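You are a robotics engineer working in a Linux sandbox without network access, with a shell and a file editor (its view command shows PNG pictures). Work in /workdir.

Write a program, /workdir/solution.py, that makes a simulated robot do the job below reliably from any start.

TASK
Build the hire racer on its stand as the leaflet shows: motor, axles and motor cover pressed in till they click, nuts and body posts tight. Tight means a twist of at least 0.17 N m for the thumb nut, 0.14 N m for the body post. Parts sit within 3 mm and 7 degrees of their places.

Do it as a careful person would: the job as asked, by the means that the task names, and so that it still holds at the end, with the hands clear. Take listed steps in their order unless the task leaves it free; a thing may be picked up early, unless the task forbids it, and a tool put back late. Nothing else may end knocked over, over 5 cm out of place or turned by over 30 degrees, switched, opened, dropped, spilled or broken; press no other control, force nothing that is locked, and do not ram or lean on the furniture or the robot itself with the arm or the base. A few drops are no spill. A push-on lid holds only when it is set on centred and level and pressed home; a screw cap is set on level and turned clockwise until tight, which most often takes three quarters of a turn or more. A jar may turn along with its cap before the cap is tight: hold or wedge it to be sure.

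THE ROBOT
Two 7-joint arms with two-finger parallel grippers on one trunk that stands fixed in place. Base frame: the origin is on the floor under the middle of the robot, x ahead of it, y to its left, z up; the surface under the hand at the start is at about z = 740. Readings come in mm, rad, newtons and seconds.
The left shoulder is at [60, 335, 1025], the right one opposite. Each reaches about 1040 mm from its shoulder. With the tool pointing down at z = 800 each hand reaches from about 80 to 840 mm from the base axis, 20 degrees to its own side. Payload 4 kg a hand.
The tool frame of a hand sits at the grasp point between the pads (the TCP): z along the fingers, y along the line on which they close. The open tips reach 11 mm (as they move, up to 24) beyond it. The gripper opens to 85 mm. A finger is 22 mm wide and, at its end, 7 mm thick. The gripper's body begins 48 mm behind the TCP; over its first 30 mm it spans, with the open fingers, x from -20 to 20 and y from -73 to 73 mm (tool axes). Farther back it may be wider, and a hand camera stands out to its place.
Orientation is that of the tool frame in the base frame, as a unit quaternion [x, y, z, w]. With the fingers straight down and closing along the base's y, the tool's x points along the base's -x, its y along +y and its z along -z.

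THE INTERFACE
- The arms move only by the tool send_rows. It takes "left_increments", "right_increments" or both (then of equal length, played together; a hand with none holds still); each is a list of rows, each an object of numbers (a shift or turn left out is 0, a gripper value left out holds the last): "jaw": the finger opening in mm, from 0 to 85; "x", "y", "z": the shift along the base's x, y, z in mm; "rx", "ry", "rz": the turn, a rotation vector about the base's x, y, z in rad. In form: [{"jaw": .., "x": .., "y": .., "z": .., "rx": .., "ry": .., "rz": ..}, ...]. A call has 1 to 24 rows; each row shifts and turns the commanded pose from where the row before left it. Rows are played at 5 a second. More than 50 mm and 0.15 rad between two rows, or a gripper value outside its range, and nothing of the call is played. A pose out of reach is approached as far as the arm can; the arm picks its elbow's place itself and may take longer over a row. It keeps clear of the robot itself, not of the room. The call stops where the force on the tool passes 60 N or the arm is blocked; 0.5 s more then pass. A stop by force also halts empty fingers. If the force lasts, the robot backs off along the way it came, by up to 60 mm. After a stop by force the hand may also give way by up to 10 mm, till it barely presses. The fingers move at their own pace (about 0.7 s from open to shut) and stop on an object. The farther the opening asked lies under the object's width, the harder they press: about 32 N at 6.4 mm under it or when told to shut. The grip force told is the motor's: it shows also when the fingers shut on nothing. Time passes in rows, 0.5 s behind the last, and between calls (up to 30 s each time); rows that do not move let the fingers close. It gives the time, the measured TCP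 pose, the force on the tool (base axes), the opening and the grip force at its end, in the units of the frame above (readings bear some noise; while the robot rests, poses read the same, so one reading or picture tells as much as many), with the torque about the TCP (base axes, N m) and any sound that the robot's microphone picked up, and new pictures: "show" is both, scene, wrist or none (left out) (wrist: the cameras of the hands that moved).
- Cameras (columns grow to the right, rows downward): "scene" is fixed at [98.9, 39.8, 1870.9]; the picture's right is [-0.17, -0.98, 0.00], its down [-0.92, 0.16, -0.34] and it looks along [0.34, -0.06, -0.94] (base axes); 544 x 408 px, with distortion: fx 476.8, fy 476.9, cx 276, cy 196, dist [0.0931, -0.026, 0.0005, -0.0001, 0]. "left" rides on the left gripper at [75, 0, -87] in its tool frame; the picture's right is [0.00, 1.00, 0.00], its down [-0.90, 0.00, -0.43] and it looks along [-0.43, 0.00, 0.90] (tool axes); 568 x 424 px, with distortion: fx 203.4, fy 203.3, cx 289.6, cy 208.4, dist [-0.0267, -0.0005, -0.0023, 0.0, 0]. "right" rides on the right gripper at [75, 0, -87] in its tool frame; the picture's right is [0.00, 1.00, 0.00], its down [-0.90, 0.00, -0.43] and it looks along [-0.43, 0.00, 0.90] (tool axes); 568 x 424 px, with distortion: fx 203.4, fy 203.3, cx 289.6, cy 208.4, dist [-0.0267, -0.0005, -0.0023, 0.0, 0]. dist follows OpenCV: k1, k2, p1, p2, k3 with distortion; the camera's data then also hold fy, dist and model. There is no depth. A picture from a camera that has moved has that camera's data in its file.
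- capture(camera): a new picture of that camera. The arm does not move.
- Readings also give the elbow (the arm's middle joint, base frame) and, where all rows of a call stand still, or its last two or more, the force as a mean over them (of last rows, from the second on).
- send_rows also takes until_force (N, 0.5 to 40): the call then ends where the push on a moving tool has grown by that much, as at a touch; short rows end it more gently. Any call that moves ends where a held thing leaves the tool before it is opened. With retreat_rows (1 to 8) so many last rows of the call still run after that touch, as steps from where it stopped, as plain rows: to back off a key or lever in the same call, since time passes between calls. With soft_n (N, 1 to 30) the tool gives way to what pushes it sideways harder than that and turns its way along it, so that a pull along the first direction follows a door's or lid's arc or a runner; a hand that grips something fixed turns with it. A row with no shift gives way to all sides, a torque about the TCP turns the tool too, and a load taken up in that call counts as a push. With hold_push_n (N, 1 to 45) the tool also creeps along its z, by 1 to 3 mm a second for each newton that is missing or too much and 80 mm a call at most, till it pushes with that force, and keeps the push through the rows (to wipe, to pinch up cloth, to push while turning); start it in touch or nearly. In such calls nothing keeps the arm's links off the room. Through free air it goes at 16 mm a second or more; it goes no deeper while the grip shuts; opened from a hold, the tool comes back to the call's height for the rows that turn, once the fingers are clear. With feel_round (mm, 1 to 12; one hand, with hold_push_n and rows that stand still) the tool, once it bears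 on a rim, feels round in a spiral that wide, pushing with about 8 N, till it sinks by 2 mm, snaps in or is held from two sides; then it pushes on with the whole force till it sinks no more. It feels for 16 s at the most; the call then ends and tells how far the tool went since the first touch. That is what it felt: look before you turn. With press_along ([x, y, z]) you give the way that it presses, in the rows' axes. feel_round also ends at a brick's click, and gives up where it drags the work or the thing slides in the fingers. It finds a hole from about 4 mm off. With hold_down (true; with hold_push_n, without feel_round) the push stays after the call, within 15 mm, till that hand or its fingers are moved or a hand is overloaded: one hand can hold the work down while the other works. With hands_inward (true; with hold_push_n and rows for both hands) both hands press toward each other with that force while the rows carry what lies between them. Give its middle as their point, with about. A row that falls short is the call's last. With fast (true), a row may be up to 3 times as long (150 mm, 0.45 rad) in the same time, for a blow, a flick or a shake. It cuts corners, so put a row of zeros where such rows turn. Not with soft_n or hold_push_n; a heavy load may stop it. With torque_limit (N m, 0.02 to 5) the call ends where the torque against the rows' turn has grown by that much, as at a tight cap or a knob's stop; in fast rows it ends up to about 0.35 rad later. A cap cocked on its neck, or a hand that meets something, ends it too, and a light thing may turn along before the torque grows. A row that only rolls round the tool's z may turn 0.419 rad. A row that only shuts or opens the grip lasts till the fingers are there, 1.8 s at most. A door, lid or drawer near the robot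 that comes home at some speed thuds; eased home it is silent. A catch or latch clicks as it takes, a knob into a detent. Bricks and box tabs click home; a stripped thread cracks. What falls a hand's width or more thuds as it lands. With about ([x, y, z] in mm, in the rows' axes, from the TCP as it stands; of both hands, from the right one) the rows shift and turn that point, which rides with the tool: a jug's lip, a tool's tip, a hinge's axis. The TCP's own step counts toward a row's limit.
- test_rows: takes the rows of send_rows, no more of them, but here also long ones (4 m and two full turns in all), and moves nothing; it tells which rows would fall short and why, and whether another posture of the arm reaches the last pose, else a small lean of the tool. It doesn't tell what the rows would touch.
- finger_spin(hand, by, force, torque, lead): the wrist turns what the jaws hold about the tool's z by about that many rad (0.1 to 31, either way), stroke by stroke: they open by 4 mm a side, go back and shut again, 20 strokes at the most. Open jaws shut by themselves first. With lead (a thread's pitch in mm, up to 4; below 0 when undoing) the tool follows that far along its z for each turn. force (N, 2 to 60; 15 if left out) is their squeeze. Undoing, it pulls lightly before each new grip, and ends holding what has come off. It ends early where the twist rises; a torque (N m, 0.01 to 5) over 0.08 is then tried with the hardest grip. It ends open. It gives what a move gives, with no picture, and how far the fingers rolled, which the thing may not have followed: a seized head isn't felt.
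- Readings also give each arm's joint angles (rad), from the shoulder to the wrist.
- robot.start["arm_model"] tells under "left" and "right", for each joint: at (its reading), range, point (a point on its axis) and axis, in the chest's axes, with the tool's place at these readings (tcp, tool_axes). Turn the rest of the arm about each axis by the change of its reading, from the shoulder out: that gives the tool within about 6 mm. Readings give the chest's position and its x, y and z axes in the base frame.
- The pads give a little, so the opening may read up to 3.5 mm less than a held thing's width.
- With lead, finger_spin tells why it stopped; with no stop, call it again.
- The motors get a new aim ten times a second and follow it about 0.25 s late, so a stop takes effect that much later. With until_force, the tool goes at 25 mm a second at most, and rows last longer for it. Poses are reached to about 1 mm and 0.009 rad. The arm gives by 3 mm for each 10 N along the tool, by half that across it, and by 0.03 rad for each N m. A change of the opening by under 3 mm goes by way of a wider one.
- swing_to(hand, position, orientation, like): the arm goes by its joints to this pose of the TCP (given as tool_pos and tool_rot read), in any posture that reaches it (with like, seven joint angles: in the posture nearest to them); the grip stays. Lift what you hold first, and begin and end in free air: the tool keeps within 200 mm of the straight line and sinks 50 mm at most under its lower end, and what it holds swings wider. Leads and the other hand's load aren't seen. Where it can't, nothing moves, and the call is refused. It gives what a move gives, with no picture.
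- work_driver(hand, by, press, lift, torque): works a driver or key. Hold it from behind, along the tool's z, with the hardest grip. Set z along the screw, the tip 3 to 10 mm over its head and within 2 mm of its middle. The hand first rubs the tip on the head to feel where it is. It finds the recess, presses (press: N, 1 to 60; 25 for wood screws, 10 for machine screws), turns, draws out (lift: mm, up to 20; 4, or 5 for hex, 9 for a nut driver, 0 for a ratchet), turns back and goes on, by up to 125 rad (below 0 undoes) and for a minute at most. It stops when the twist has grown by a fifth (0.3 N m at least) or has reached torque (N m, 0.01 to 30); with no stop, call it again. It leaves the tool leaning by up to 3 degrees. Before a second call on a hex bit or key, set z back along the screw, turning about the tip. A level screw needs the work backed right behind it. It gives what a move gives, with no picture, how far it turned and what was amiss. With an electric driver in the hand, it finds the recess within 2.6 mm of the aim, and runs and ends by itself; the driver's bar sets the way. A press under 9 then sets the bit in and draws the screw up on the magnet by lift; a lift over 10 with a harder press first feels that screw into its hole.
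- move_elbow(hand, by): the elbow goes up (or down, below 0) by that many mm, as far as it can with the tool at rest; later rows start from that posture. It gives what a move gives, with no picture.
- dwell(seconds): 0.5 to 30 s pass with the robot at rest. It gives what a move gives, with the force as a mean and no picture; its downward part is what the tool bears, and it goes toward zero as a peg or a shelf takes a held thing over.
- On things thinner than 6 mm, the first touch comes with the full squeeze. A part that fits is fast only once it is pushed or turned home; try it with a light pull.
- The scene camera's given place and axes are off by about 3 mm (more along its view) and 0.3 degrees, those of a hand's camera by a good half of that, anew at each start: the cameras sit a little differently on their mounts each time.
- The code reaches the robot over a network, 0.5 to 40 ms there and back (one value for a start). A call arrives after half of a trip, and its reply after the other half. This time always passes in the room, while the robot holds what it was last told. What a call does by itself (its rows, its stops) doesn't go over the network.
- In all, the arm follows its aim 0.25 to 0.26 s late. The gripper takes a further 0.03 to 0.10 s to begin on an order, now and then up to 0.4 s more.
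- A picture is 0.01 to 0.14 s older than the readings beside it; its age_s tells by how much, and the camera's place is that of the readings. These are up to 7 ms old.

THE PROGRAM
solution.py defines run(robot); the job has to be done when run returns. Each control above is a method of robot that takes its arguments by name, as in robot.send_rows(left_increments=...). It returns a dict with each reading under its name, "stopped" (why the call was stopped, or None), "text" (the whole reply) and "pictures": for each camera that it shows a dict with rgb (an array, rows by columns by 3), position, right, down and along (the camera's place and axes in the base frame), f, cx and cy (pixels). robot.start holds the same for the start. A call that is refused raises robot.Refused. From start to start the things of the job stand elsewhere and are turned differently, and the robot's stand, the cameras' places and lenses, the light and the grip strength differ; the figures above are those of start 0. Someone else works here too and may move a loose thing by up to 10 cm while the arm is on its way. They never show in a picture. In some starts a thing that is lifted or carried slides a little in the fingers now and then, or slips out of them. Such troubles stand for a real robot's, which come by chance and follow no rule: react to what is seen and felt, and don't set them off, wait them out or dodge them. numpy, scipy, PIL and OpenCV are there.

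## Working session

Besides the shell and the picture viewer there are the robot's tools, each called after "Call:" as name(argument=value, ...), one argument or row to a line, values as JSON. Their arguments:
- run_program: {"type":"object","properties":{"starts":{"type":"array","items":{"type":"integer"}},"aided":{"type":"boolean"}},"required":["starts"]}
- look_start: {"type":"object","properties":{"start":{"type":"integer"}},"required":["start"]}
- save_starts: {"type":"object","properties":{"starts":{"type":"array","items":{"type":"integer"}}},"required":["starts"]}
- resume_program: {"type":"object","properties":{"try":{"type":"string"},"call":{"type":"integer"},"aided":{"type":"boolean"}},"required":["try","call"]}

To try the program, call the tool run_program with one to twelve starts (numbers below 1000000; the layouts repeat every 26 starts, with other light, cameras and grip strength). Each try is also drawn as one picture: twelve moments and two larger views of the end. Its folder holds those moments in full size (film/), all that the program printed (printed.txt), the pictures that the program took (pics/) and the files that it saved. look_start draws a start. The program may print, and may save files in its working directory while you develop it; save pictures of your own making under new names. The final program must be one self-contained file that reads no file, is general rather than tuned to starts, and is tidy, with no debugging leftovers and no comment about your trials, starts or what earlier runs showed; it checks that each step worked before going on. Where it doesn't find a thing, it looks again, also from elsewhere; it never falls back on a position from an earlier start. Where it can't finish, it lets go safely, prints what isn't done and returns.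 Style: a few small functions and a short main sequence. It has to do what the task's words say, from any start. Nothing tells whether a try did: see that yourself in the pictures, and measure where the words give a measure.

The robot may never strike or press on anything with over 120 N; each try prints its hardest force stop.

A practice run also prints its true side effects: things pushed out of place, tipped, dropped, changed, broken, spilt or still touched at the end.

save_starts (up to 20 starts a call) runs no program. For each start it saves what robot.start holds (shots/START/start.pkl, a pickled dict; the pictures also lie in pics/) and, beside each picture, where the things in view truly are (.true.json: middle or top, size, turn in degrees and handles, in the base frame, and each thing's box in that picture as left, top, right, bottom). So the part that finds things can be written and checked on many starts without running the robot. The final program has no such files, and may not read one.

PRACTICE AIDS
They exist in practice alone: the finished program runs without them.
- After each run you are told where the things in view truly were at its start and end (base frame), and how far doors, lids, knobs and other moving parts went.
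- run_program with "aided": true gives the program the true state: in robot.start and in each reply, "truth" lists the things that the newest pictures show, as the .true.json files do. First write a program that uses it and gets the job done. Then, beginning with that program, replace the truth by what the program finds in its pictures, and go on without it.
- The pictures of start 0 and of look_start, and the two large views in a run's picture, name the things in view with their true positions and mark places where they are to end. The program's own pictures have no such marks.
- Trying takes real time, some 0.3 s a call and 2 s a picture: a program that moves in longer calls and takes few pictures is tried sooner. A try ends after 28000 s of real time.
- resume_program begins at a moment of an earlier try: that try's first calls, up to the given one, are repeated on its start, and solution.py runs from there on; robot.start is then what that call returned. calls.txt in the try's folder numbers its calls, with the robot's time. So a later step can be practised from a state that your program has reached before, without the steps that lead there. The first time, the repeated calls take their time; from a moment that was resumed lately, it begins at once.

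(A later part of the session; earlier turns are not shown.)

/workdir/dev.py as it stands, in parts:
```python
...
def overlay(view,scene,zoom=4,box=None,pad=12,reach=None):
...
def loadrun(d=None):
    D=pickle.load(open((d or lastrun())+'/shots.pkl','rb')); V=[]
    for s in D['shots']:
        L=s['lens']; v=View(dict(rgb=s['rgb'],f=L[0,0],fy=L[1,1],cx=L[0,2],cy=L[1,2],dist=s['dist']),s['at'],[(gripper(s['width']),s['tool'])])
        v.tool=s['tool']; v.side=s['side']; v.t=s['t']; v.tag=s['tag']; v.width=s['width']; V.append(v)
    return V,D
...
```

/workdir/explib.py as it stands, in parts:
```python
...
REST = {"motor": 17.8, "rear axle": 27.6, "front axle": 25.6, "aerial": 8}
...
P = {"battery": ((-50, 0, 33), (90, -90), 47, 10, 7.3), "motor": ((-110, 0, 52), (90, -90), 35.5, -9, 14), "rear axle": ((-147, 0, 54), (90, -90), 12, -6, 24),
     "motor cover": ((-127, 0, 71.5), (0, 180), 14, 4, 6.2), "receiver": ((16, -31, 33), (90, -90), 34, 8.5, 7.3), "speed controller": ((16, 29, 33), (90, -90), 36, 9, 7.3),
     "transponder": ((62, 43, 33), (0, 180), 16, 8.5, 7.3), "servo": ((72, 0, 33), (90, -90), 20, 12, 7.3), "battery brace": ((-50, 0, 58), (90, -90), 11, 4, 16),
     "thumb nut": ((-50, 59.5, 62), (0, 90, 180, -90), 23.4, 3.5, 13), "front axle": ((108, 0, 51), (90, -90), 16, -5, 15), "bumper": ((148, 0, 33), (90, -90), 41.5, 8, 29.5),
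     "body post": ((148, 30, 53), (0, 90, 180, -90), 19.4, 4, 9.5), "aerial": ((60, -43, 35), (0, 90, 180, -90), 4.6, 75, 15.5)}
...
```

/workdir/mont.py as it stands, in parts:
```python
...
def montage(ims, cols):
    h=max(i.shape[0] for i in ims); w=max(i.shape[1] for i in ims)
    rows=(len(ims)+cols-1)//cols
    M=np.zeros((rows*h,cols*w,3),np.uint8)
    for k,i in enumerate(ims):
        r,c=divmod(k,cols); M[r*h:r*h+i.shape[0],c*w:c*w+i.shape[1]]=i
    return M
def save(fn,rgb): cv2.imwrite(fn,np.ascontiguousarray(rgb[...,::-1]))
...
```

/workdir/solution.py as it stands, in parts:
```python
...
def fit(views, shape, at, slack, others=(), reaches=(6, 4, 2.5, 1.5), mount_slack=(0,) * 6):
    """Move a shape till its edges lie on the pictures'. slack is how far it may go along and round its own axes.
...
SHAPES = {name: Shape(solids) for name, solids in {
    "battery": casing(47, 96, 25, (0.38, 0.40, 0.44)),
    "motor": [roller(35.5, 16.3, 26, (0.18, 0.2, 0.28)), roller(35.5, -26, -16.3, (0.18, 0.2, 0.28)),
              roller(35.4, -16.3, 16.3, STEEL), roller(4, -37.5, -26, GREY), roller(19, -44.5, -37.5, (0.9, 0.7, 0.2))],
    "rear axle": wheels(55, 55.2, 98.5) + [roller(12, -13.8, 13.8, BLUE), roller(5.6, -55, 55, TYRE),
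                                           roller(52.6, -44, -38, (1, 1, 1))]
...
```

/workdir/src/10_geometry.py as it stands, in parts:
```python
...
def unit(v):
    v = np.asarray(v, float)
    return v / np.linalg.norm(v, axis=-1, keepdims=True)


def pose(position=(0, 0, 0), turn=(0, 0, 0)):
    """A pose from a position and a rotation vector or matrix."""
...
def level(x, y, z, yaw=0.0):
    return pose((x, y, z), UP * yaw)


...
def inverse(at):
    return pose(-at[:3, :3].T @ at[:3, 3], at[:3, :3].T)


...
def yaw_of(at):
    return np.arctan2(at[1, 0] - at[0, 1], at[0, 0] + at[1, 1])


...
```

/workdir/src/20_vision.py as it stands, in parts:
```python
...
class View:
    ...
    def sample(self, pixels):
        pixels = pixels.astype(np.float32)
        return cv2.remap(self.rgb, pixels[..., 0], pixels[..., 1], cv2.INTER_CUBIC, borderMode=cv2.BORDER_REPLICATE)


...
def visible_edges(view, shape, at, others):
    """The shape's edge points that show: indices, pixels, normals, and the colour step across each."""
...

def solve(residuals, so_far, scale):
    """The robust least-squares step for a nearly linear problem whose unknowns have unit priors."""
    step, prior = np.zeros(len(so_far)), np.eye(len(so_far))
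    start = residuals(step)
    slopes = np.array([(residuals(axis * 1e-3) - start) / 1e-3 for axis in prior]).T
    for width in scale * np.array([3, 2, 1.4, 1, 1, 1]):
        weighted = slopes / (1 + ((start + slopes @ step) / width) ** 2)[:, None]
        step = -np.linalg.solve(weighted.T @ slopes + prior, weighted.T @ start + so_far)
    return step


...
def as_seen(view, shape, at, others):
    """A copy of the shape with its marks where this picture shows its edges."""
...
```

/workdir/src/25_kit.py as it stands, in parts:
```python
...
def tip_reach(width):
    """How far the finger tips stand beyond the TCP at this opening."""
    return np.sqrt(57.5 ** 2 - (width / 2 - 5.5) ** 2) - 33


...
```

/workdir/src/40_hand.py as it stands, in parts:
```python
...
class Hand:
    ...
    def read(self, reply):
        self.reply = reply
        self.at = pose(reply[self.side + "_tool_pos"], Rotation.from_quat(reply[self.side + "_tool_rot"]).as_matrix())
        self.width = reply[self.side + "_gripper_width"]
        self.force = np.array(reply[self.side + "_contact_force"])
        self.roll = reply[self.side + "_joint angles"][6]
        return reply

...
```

```bash
cd /workdir && cat > t.py <<'E'
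from dev import *
DOWN = pose(turn=np.diag([-1.0, 1.0, -1.0]))
exec(open('explib.py').read().split('def fmt')[0])
def fmt(a): return np.round(np.r_[a[:3, 3], np.degrees(Rotation.from_matrix(a[:3, :3]).as_rotvec())], 1).tolist()
car=level(520,-50,740,np.pi/2); K=[(BOTH,car)]
def sets():
    for r in ('010_start0','010_start26','010_start52','014_start0'):
        V,D=loadrun('runs/'+r); done=[] if r[:3]=='010' else [(SHAPES[n],car@pose(P[n][0])) for n in list(P)[:9]]
        for name in P:
            W=[v for v in V if v.tag==name][:4]
            if len(W)<4 or (r=='010_start0' and name=='receiver'): continue
            best=None
            for y in P[name][1]:
                g=level(0,0,0,np.radians(y))@DOWN; a=W[1].tool@inverse(g); a=level(a[0,3],a[1,3],740+REST.get(name,0),yaw_of(a))
                for dy in (0,10,-10) if name=='battery brace' else (0,):
                    b,sh=fit([W[0]],SHAPES[name],a@pose((0,dy,0)),(3,3,0,0,0,.05),K)
                    if best is None or sh>best[0]: best=(sh,b)
            b,sh=fit([W[1]],SHAPES[name],best[1],(3,3,0,0,0,.05),K)
            yield r,name,W,b,sh,list(done)
            done.append((SHAPES[name],car@pose(P[name][0])))
for r,name,W,b,sh,done in sets():
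    seen=as_seen(W[1],SHAPES[name],b,K); held=inverse(W[1].tool)@b; v=W[2]
    piv=inverse(held)@pose((0,0,tip_reach(P[name][2])-8)); out=[]
    a0,s0=fit([v],seen,v.tool@held,(1e-3,0,0,0,0,0),K+done,reaches=(1.5,))
    for dz,pitch in ((0,0),(5,0),(0,.1)):
        a,s=fit([v],seen,v.tool@held@piv@pose((0,0,dz),(0,pitch,0))@inverse(piv),(2,.3,4,.005,.1,.005),K+done,pivot=piv)
        f=fmt(inverse(v.tool@held@piv)@a@piv); out.append(f"{f[0]:5.1f}{f[2]:5.1f}{f[4]:5.1f} {s:.2f} |")
    print(r[9:].ljust(2),name[-7:].ljust(7),np.isfinite(seen.marks[:,0]).sum(),len(visible_edges(v,seen,v.tool@held,K+done)[0]),f"{sh:.2f} {s0:.2f} |",*out)
E
python3 t.py
```

```text
0  battery 197 116 0.71 0.78 |   0.3 -0.3  0.1 0.79 |   4.7  0.4  1.7 0.57 |   4.8 -0.2  0.5 0.66 |
0  motor   213 202 0.61 0.80 |  -0.2  0.2 -0.2 0.82 |   0.1  2.7  4.2 0.49 |  -0.2  0.2 -0.2 0.82 |
0  ar axle 393 377 0.65 0.80 |  -0.0  0.0 -0.0 0.81 |  -0.0  0.1 -0.0 0.81 |  -0.0  0.0 -0.0 0.81 |
0  r cover 174 148 0.66 0.75 |   0.3 -0.7  0.7 0.72 |   0.2 -0.6  0.7 0.73 |   0.3 -0.7  0.7 0.73 |
0  troller 87 83 0.73 0.40 |   2.0 -3.7  1.0 0.72 |   0.6  6.0 -3.0 0.28 |   1.9 -4.2  3.7 0.73 |
0  sponder 41 36 0.62 0.31 |   2.2 -0.8 -5.7 0.67 |   1.3  0.9 -5.8 0.65 |   1.2 -0.7 -0.4 0.58 |
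0  servo   107 107 0.61 0.73 |   0.5 -0.5  0.1 0.78 |   0.4 -0.3  0.0 0.78 |   0.5 -0.5  0.1 0.79 |
0  y brace 166 162 0.77 0.70 |   0.2  1.2 -1.3 0.71 |   0.2  1.2 -1.3 0.71 |  -0.0  5.5  4.5 0.60 |
26 battery 209 133 0.65 0.70 |  -0.4 -0.3  0.7 0.76 |   3.9 -0.3  0.6 0.69 |  -0.4 -0.3  0.7 0.77 |
26 motor   247 224 0.66 0.37 |   0.2 -0.2 -4.9 0.79 |  -0.1  4.4  0.9 0.48 |   0.0 -0.3  4.9 0.39 |
26 ar axle 401 390 0.64 0.79 |   0.0  0.1  0.0 0.79 |   0.0  0.1  0.0 0.79 |  -0.6 -0.9  3.3 0.41 |
26 r cover 183 162 0.70 0.30 |  -0.1 -0.5  8.5 0.60 |  -0.3 -0.4  8.7 0.63 |  -0.2 -0.4  8.8 0.59 |
26 eceiver 80 77 0.92 0.52 |   1.5 -3.1  0.7 0.62 |   1.1  3.7 -8.9 0.56 |   1.0 -3.3  4.0 0.62 |
26 troller 91 91 0.79 0.67 |   0.6 -1.7  2.0 0.78 |   2.0  5.7 -5.5 0.40 |   0.6 -1.8  2.2 0.78 |
26 sponder 44 41 0.82 0.49 |   0.1  0.2  0.6 0.60 |  -0.5  1.3  0.4 0.57 |   0.3 -0.4  2.4 0.63 |
26 servo   104 104 0.62 0.81 |   0.2 -0.1  0.2 0.84 |   0.0  0.2  0.1 0.86 |   0.3 -0.1  0.3 0.84 |
26 y brace 171 171 0.82 0.67 |   0.2  1.3 -1.4 0.68 |   0.2  1.4 -1.5 0.68 |  -0.1  3.9  1.3 0.55 |
52 battery 208 125 0.69 0.73 |   1.6 -0.5 -1.0 0.75 |   3.9  0.5  1.4 0.60 |  -0.8 -0.2  1.0 0.77 |
52 motor   212 204 0.59 0.56 |  -0.0 -0.0 -2.4 0.77 |  -0.1  0.0 -2.4 0.77 |  -0.0 -0.0 -2.4 0.77 |
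52 ar axle 389 371 0.65 0.77 |   0.0  0.0 -0.0 0.77 |   0.0  0.0 -0.0 0.77 |  -0.5 -0.6  2.3 0.40 |
52 r cover 171 148 0.51 0.28 |  -0.7  0.6 10.1 0.66 |  -0.7  0.7 10.1 0.66 |  -0.7  0.6 10.1 0.66 |
52 eceiver 82 79 0.83 0.20 |   0.6  1.7  0.1 0.67 |   0.1  2.5 -0.1 0.65 |   0.3 -2.1 16.4 0.67 |
52 troller 100 99 0.89 0.26 |   0.6  0.2  3.3 0.73 |   0.5  0.4  3.2 0.73 |   0.6  0.2  3.4 0.73 |
52 sponder 44 37 0.86 0.73 |  -0.1 -0.6  3.0 0.78 |  -0.6  0.3  2.8 0.78 |  -0.0 -0.7  3.4 0.86 |
52 servo   94 94 0.61 0.82 |  -0.1  0.2 -0.2 0.82 |  -0.2  0.3 -0.2 0.84 |  -0.1  0.2 -0.2 0.82 |
52 y brace 168 166 0.82 0.71 |  -0.2  0.6 -0.5 0.71 |  -0.2  0.8 -0.7 0.72 |   1.4  1.3  3.2 0.60 |
0  umb nut 69 68 0.72 0.71 |   1.3 -1.6 -2.3 0.87 |   0.7 -0.7 -2.2 0.88 |   1.3 -1.7 -1.0 0.88 |
0  nt axle 258 253 0.71 0.90 |  -0.0  0.3 -0.0 0.90 |   0.0  0.3 -0.0 0.90 |  -0.0  0.3 -0.0 0.90 |
0  bumper  179 178 0.58 0.76 |   0.0 -0.3  0.2 0.75 |   0.0 -0.3  0.2 0.75 |   0.0 -0.4  0.2 0.76 |
0  dy post 125 121 0.76 0.65 |  -0.2  0.4  0.2 0.64 |   0.1  0.5 -3.3 0.41 |  -0.2  0.4  0.3 0.63 |
0  aerial  43 38 0.83 0.26 |  -0.3 -0.2 -1.0 1.00 |  -0.4  3.5 -0.9 0.91 |   0.2  1.2  3.8 1.00 |
```

```bash
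cd /workdir && cat > t2.py <<'E'
src=open('t.py').read().split("for r,name,W,b,sh,done in sets():")[0]
exec(src)
G=float(sys.argv[1])
def match_edges(view, shape, at, others, reach):
    index, pixels, normals, step = visible_edges(view, shape, at, others)
    if not len(index):
        return index, pixels, normals, np.zeros(0)
    offsets = np.arange(-reach - 1.5, reach + 1.51, 0.5)
    line = pixels[:, None] + offsets[:, None] * normals[:, None]
    along = normals[:, None, ::-1] * (1, -1)
    profile = sum(view.sample(line + side * along) for side in (-1, 0, 1)) / 3
    profile=np.maximum(profile,0)**G/255**(G-1)
    change = (profile[:, 4:] - profile[:, :-4]) / (profile.max((1, 2), keepdims=True) + 25/G)/G**.5
    slope = (change * unit(step)[:, None]).sum(2)
    offsets = offsets[2:-2]
    peak = (slope[:, 1:-1] >= slope[:, :-2]) & (slope[:, 1:-1] > slope[:, 2:])
    best = (slope[:, 1:-1] * peak * np.exp(-0.5 * (offsets[1:-1] / reach) ** 2)).argmax(1) + 1
    row = np.arange(len(index))
    before, top, after = (slope[row, best + k] for k in (-1, 0, 1))
    found = offsets[best] + 0.25 * np.clip((after - before) / np.maximum(2 * top - before - after, 1e-6), -2, 2)
    strength = np.clip((top - 0.03) / 0.12, 0, 1) * peak[row, best - 1]
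    return index, pixels + found[:, None] * normals, normals, strength
o=[]
for r,name,W,b,sh,done in sets():
    seen=as_seen(W[1],SHAPES[name],b,K); held=inverse(W[1].tool)@b; v=W[2]
    piv=inverse(held)@pose((0,0,tip_reach(P[name][2])-8))
    a,s=fit([v],seen,v.tool@held,(2,.3,4,.005,.1,.005),K+done,pivot=piv)
    f=fmt(inverse(v.tool@held@piv)@a@piv); print(r[9:].ljust(2),name[-7:].ljust(7),f"{f[0]:5.1f}{f[2]:5.1f}{f[4]:5.1f} {s:.2f} {sh:.2f}|")
E
python3 t2.py 1 > /tmp/a.txt & python3 t2.py 2.2 | cut -c11- > /tmp/b.txt; python3 t2.py 0.6 | cut -c11- > /tmp/c.txt; wait; paste /tmp/a.txt /tmp/b.txt /tmp/c.txt | grep -v "axle\|motor\|cover"
cat > t3.py <<'E'
exec(open('t.py').read().split("for r,name,W,b,sh,done in sets():")[0])
L=[]
for r,name,W,b,sh,done in sets():
    if (r[9:],name) in (('0','speed controller'),('26','receiver'),('52','receiver'),('0','transponder')):
        held=inverse(W[1].tool)@b
        for v in W[1:3]: L.append(overlay(v,[(SHAPES[name],v.tool@held)],zoom=400,box=(245,185,335,275)))
save('v/a.png',montage(L,4))
E
python3 t3.py
```

```text
0  battery   0.3 -0.3  0.1 0.79 0.71|	   0.3 -0.3  0.1 0.79 0.71|	   0.3 -0.3  0.1 0.79 0.71|
0  troller   2.0 -3.7  1.0 0.72 0.73|	   2.0 -3.7  1.0 0.72 0.73|	   2.0 -3.7  1.0 0.72 0.73|
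0  sponder   2.2 -0.8 -5.7 0.67 0.62|	   2.2 -0.8 -5.7 0.67 0.62|	   2.2 -0.8 -5.7 0.67 0.62|
0  servo     0.5 -0.5  0.1 0.78 0.61|	   0.5 -0.5  0.1 0.78 0.61|	   0.5 -0.5  0.1 0.78 0.61|
0  y brace   0.2  1.2 -1.3 0.71 0.77|	   0.2  1.2 -1.3 0.71 0.77|	   0.2  1.2 -1.3 0.71 0.77|
26 battery  -0.4 -0.3  0.7 0.76 0.65|	  -0.4 -0.3  0.7 0.76 0.65|	  -0.4 -0.3  0.7 0.76 0.65|
26 eceiver   1.6 -3.1  0.7 0.62 0.92|	   1.6 -3.1  0.7 0.62 0.92|	   1.6 -3.1  0.7 0.62 0.92|
26 troller   0.6 -1.7  2.0 0.78 0.79|	   0.6 -1.7  2.0 0.78 0.79|	   0.6 -1.7  2.0 0.78 0.79|
26 sponder   0.1  0.2  0.6 0.60 0.82|	   0.1  0.2  0.6 0.60 0.82|	   0.1  0.2  0.6 0.60 0.82|
26 servo     0.2 -0.1  0.2 0.84 0.62|	   0.2 -0.1  0.2 0.84 0.62|	   0.2 -0.1  0.2 0.84 0.62|
26 y brace   0.2  1.3 -1.4 0.68 0.82|	   0.2  1.3 -1.4 0.68 0.82|	   0.2  1.3 -1.4 0.68 0.82|
52 battery   1.6 -0.5 -1.0 0.75 0.69|	   1.6 -0.5 -1.0 0.75 0.69|	   1.6 -0.5 -1.0 0.75 0.69|
52 eceiver   0.6  1.7  0.1 0.67 0.83|	   0.6  1.7  0.1 0.67 0.83|	   0.6  1.7  0.1 0.67 0.83|
52 troller   0.6  0.2  3.3 0.73 0.89|	   0.6  0.2  3.3 0.73 0.89|	   0.6  0.2  3.3 0.73 0.89|
52 sponder  -0.1 -0.6  3.0 0.78 0.86|	  -0.1 -0.6  3.0 0.78 0.86|	  -0.1 -0.6  3.0 0.78 0.86|
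52 servo    -0.1  0.2 -0.2 0.82 0.61|	  -0.1  0.2 -0.2 0.82 0.61|	  -0.1  0.2 -0.2 0.82 0.61|
52 y brace  -0.2  0.6 -0.5 0.71 0.82|	  -0.2  0.6 -0.5 0.71 0.82|	  -0.2  0.6 -0.5 0.71 0.82|
0  umb nut   1.3 -1.6 -2.2 0.87 0.72|	   1.3 -1.6 -2.2 0.87 0.72|	   1.3 -1.6 -2.2 0.87 0.72|
0  bumper    0.0 -0.4  0.2 0.75 0.58|	   0.0 -0.4  0.2 0.75 0.58|	   0.0 -0.4  0.2 0.75 0.58|
0  dy post  -0.2  0.4  0.2 0.64 0.76|	  -0.2  0.4  0.2 0.64 0.76|	  -0.2  0.4  0.2 0.64 0.76|
0  aerial   -0.3 -0.2 -1.0 1.00 0.83|	  -0.3 -0.2 -1.0 1.00 0.83|	  -0.3 -0.2 -1.0 1.00 0.83|
```

View /workdir/v/a.png

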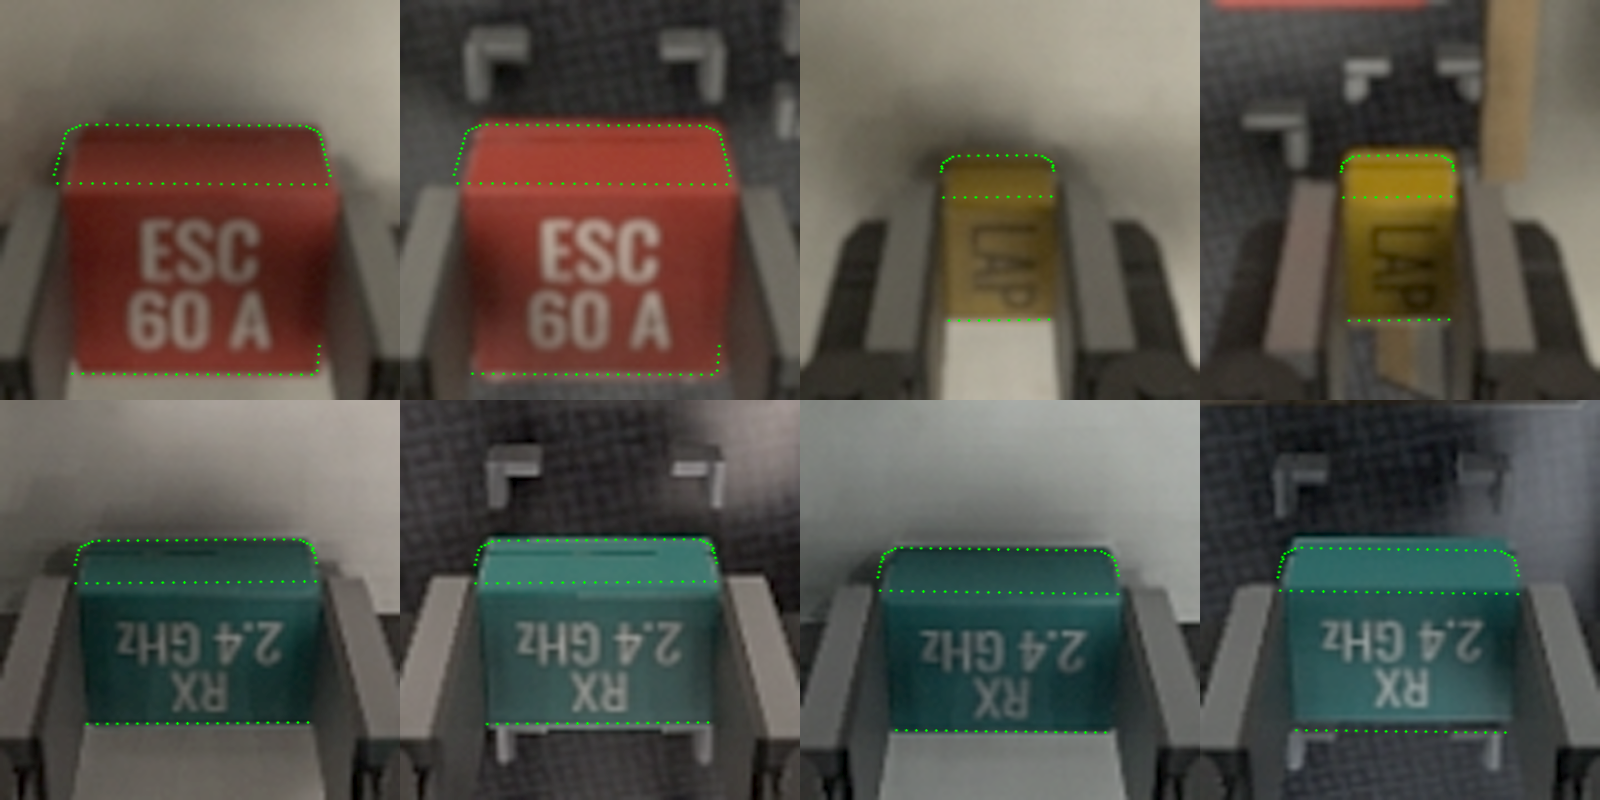

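```bash
cd /workdir && sed -i 's/^o=\[\]/import dev; dev.match_edges=match_edges/' t2.py && python3 t2.py 1 > /tmp/a.txt & cd /workdir; sleep 1; python3 t2.py 2.2 | cut -c11- > /tmp/b.txt; python3 t2.py 0.5 | cut -c11- > /tmp/c.txt; wait; paste /tmp/a.txt /tmp/b.txt /tmp/c.txt | grep -v "axle\|motor\|cover"
```

```text
0  battery   0.3 -0.3  0.1 0.79 0.71|	   0.5  0.2 -0.7 0.78 0.65|	   0.3 -0.6  0.5 0.77 0.59|
0  troller   2.0 -3.7  1.0 0.72 0.73|	   0.1 -1.3  2.1 0.75 0.72|	   3.3 -5.3  1.4 0.80 0.70|
0  sponder   2.2 -0.8 -5.7 0.67 0.62|	   1.3  2.4 -0.7 0.31 0.26|	   2.4 -1.1 -4.1 0.67 0.56|
0  servo     0.5 -0.5  0.1 0.78 0.61|	  -0.3  0.4 -0.4 0.76 0.54|	   1.4 -1.5  0.5 0.81 0.56|
0  y brace   0.2  1.2 -1.3 0.71 0.77|	  -0.1  0.2 -0.1 0.70 0.79|	   0.1  1.1 -1.2 0.69 0.73|
26 battery  -0.4 -0.3  0.7 0.76 0.65|	  -0.5  0.0  0.5 0.77 0.77|	   0.7 -0.6 -0.1 0.76 0.62|
26 eceiver   1.5 -3.1  0.7 0.62 0.92|	   0.9 -2.4  1.1 0.55 0.89|	   1.1 -1.7  1.5 0.53 0.92|
26 troller   0.6 -1.7  2.0 0.78 0.79|	  -0.1 -0.4  0.0 0.76 0.51|	   1.7 -2.6  0.9 0.73 0.74|
26 sponder   0.1  0.2  0.6 0.60 0.82|	   0.2 -0.2 -0.3 0.35 0.71|	   0.1  0.2  1.3 0.80 0.82|
26 servo     0.2 -0.1  0.2 0.84 0.62|	  -0.6  0.9 -0.5 0.86 0.56|	   1.1 -1.1  0.7 0.84 0.60|
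26 y brace   0.2  1.3 -1.4 0.68 0.82|	   0.2  1.4 -1.5 0.65 0.84|	   0.3  1.2 -1.5 0.68 0.82|
52 battery   1.6 -0.5 -1.0 0.75 0.69|	  -1.0  0.1  0.8 0.77 0.74|	   0.7 -0.5 -0.1 0.79 0.64|
52 eceiver   0.6  1.7  0.1 0.67 0.83|	   0.5  2.1 -0.1 0.70 0.77|	   1.2  0.4  2.2 0.67 0.84|
52 troller   0.6  0.2  3.3 0.73 0.89|	  -0.4  2.6  0.1 0.74 0.79|	   2.0 -0.8  0.1 0.77 0.80|
52 sponder  -0.1 -0.6  3.0 0.78 0.86|	  -1.0  0.6  2.4 0.83 0.63|	   0.3 -1.1  3.4 0.78 0.81|
52 servo    -0.1  0.2 -0.2 0.82 0.61|	  -0.4  0.6 -0.5 0.82 0.50|	   0.2 -0.2 -0.1 0.81 0.61|
52 y brace  -0.2  0.6 -0.5 0.71 0.82|	   0.1  1.2 -1.3 0.71 0.80|	  -0.2  0.8 -0.7 0.72 0.80|
0  umb nut   1.3 -1.6 -2.3 0.87 0.72|	   0.8 -0.9 -3.4 0.90 0.74|	   0.8 -1.1 -2.8 0.79 0.58|
0  bumper    0.0 -0.4  0.2 0.77 0.58|	  -0.0 -0.0  0.1 0.86 0.64|	   0.1 -0.7  0.4 0.69 0.55|
0  dy post  -0.2  0.4  0.2 0.64 0.76|	  -0.1  0.1 -0.0 0.63 0.81|	  -0.5  0.9  0.6 0.67 0.73|
0  aerial   -0.3 -0.2 -1.0 1.00 0.83|	   0.2  0.2  0.5 0.55 0.82|	  -0.1 -0.3 -0.7 1.00 0.54|
```

```bash
cd /workdir && python3 - <<'E'
p='src/20_vision.py'; s=open(p).read()
a=s.index('    change = (profile'); b=s.index('def solve(')
s=s[:a]+'''    light = np.maximum(profile, 0) ** 2.2
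    contrast, slope = (((p[:, 4:] - p[:, :-4]) * unit(step)[:, None]).sum(2) for p in (profile, light))
    contrast, offsets = contrast / (profile.max((1, 2))[:, None] + 25), offsets[2:-2]
    peak = (slope[:, 1:-1] >= slope[:, :-2]) & (slope[:, 1:-1] > slope[:, 2:])
    best = (contrast[:, 1:-1] * peak * np.exp(-0.5 * (offsets[1:-1] / reach) ** 2)).argmax(1) + 1
    row = np.arange(len(index))
    before, top, after = (slope[row, best + k] for k in (-1, 0, 1))
    found = offsets[best] + 0.25 * np.clip((after - before) / np.maximum(2 * top - before - after, 1e-6), -2, 2)
    strength = np.clip((contrast[row, best] - 0.03) / 0.12, 0, 1) * peak[row, best - 1]
    return index, pixels + found[:, None] * normals, normals, strength


'''+s[b:]
open(p,'w').write(s)
E
grep -h -A1 "^touch\|^push\|^press\|^feel\|^start" runs/010_start0/log.txt runs/014_start0/log.txt | grep -v "^--" | sed 's/p=\[[^]]*\]//; s/M=\[[^]]*\]//; s/q7=[-0-9.]*//' | cut -c1-150 | paste - - | cut -c1-215 | awk 'NR<=32'; grep -n "capture" runs/014_start0/calls.txt | head -2; tail -3 runs/014_start0/calls.txt | cut -c1-200
```

```text
touch t=72.1 l  F=[0.2 -0.3 -1.3]  w=46.6 g=31.4  stopped in row 8 (left hand): the force on the tool changed by as much as was asked	   at [0.63, -0.78, -0.89, -0.1, 0.07, 0.06]
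touch t=105.9 r  F=[-0.7 -0.3 0.2]  w=35.2 g=31.9  heard: snap | stopped in row 11 (right hand): the force on the tool changed by as much as was asked	   at [-0.04, -0.09, 0.0, 0.07, 0.09, -0.15]
push t=108.0 r  F=[-4.9 -3.1 19.5]  w=35.2 g=31.5  	   at [-0.04, -0.09, 0.0, 0.07, 0.09, -0.15]
touch t=139.3 r  F=[0.2 0.2 -1.5]  w=12.8 g=31.9  heard: snap | stopped in row 17 (right hand): the force on the tool changed by as much as was asked	   at [-0.07, 0.19, -0.2, 0.0, -0.06, -0.27]
push t=141.4 r  F=[-3.8 -2.4 18.9]  w=12.8 g=32.4  	   at [-0.07, 0.09, -0.3, 0.0, -0.06, -0.27]
touch t=185.8 r  F=[1.0 -0.8 0.7]  w=16.1 g=32.0  heard: snap | stopped in row 8 (right hand): the force on the tool changed by as much as was asked	   at [0.86, 0.24, 0.4, -0.08, 0.05, -0.32]
push t=188.0 r  F=[-4.8 -1.7 18.3]  w=16.1 g=31.8  	   at [0.91, 0.2, 0.4, -0.16, -0.03, -0.32]
touch t=221.8 l  F=[-1.2 0.4 0.2]  w=0.0 g=26.2  	   at [0.78, 0.03, -5.95, -0.06, -0.1, 0.14]
touch t=253.7 l  F=[-1.0 0.2 0.7]  w=36.0 g=31.8  stopped in row 4 (left hand): the force on the tool changed by as much as was asked	   at [-0.57, -0.24, 10.75, -0.11, 0.04, 0.39]
feel t=257.5 l  F=[-0.8 0.7 -0.6]  w=36.0 g=31.5  the left tool went since the first touch: [-3.0 0.2 -7.9] | stopped in row 3 (left hand): it sank an	   at [-0.29, 2.66, 2.65, -0.12, -0.31, 0.39]
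touch t=291.0 l  F=[-0.6 -1.7 2.0]  w=16.0 g=32.4  stopped in row 6 (left hand): the force on the tool changed by as much as was asked	   at [-1.32, 0.05, 6.14, -0.32, 0.17, -0.35]
feel t=299.2 l  F=[-0.8 -0.4 -0.2]  w=16.0 g=31.4  the left tool went since the first touch: [-0.5 -1.7 0.0] | stopped in row 3 (left hand): it sank a	   at [-2.43, 0.44, 5.95, -0.03, -1.23, 0.02]
touch t=328.2 l  F=[1.5 0.9 0.9]  w=19.8 g=31.6  stopped in row 8 (left hand): the force on the tool changed by as much as was asked	   at [-0.86, -0.27, -0.0, -0.03, 0.11, -0.26]
touch t=358.8 l  F=[1.0 0.1 1.3]  w=12.3 g=32.0  stopped in row 13 (left hand): the force on the tool changed by as much as was asked	   at [-0.88, -0.57, -0.1, 0.03, -0.06, -0.01]
touch t=407.6 r  F=[1.1 -1.1 -0.7]  w=24.1 g=31.8  stopped in row 8 (right hand): the force on the tool changed by as much as was asked	   at [-0.28, -0.13, 4.1, 0.34, 0.08, -0.05]
start t=411.2 r  F=[1.1 1.8 5.3]  w=24.1 g=32.0  	   at [0.05, 0.49, 3.7, 0.04, -0.15, -114.74]
start2 t=418.2 r  F=[-1.1 0.4 3.7]  w=24.1 g=31.9  	   at [-0.35, -0.18, 3.1, 0.25, 0.21, 0.17]
touch t=489.6 r  F=[-1.0 -0.4 0.3]  w=23.9 g=31.8  stopped in row 9 (right hand): the force on the tool changed by as much as was asked	   at [0.37, -0.07, 4.4, -0.13, 0.25, -0.04]
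start t=493.2 r  F=[-2.1 0.0 3.2]  w=23.9 g=31.1  	   at [-0.7, -0.3, 4.1, 0.07, 0.26, -114.38]
start2 t=500.1 r  F=[-0.5 0.0 3.8]  w=23.9 g=31.6  	   at [0.41, -0.29, 3.5, -0.13, 0.25, 0.2]
touch t=652.7 r  F=[-0.4 1.0 -1.9]  w=16.4 g=31.7  heard: snap | stopped in row 11 (right hand): the force on the tool changed by as much as was asked	   at [-0.73, -0.14, 1.21, -0.37, 0.18, 0.09]
push t=654.9 r  F=[-3.5 -2.7 11.5]  w=16.2 g=32.0  	   at [-0.63, -0.1, 0.9, -0.25, 0.18, 0.09]
touch t=692.8 l  F=[-0.4 0.3 -0.7]  w=42.0 g=31.6  stopped in row 19 (left hand): the force on the tool changed by as much as was asked	   at [-0.96, -0.07, 0.1, 0.25, -0.08, 0.12]
push t=695.0 l  F=[-2.7 2.0 13.2]  w=42.0 g=31.9  	   at [-1.08, -0.33, 0.01, 0.13, 0.15, 0.12]
touch t=732.3 r  F=[-0.1 0.2 0.1]  w=19.7 g=31.4  stopped in row 7 (right hand): the force on the tool changed by as much as was asked	   at [0.57, 0.49, 3.9, -0.25, 0.02, 0.0]
start t=735.8 r  F=[-1.7 0.0 3.4]  w=19.7 g=31.0  	   at [-0.82, -0.04, 3.6, -0.21, 0.29, -114.74]
start2 t=742.8 r  F=[-2.9 -1.3 3.9]  w=19.7 g=31.4  	   at [0.38, 0.49, 2.9, -0.21, 0.13, 0.0]
touch t=837.4 r  F=[1.0 -1.2 0.3]  w=19.1 g=31.6  stopped in row 4 (right hand): the force on the tool changed by as much as was asked	   at [-0.26, 0.12, 9.7, 0.03, -0.07, 0.07]
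start t=840.9 r  F=[-0.5 -1.6 2.9]  w=19.1 g=31.5  	   at [-1.0, -0.23, 3.5, 0.33, -0.25, -115.01]
start2 t=847.9 r  F=[-2.2 -3.2 4.0]  w=19.1 g=31.7  	   at [0.03, 0.53, 2.6, 0.28, -0.03, 0.07]
touch t=943.7 r  F=[-0.1 -0.2 0.7]  w=6.0 g=29.8  stopped in row 12 (right hand): the force on the tool changed by as much as was asked	   at [0.3, -0.79, -2.3, -0.03, -0.09, -0.17]
push t=945.9 r  F=[-1.9 -0.2 4.6]  w=6.0 g=30.3  	   at [0.36, -0.85, -2.4, 0.05, -0.0, -0.17]
5:5 7.5 s capture
7:7 10.9 s capture
635 950.9 s send_rows
636 954.4 s send_rows
637 955.3 s send_rows
```

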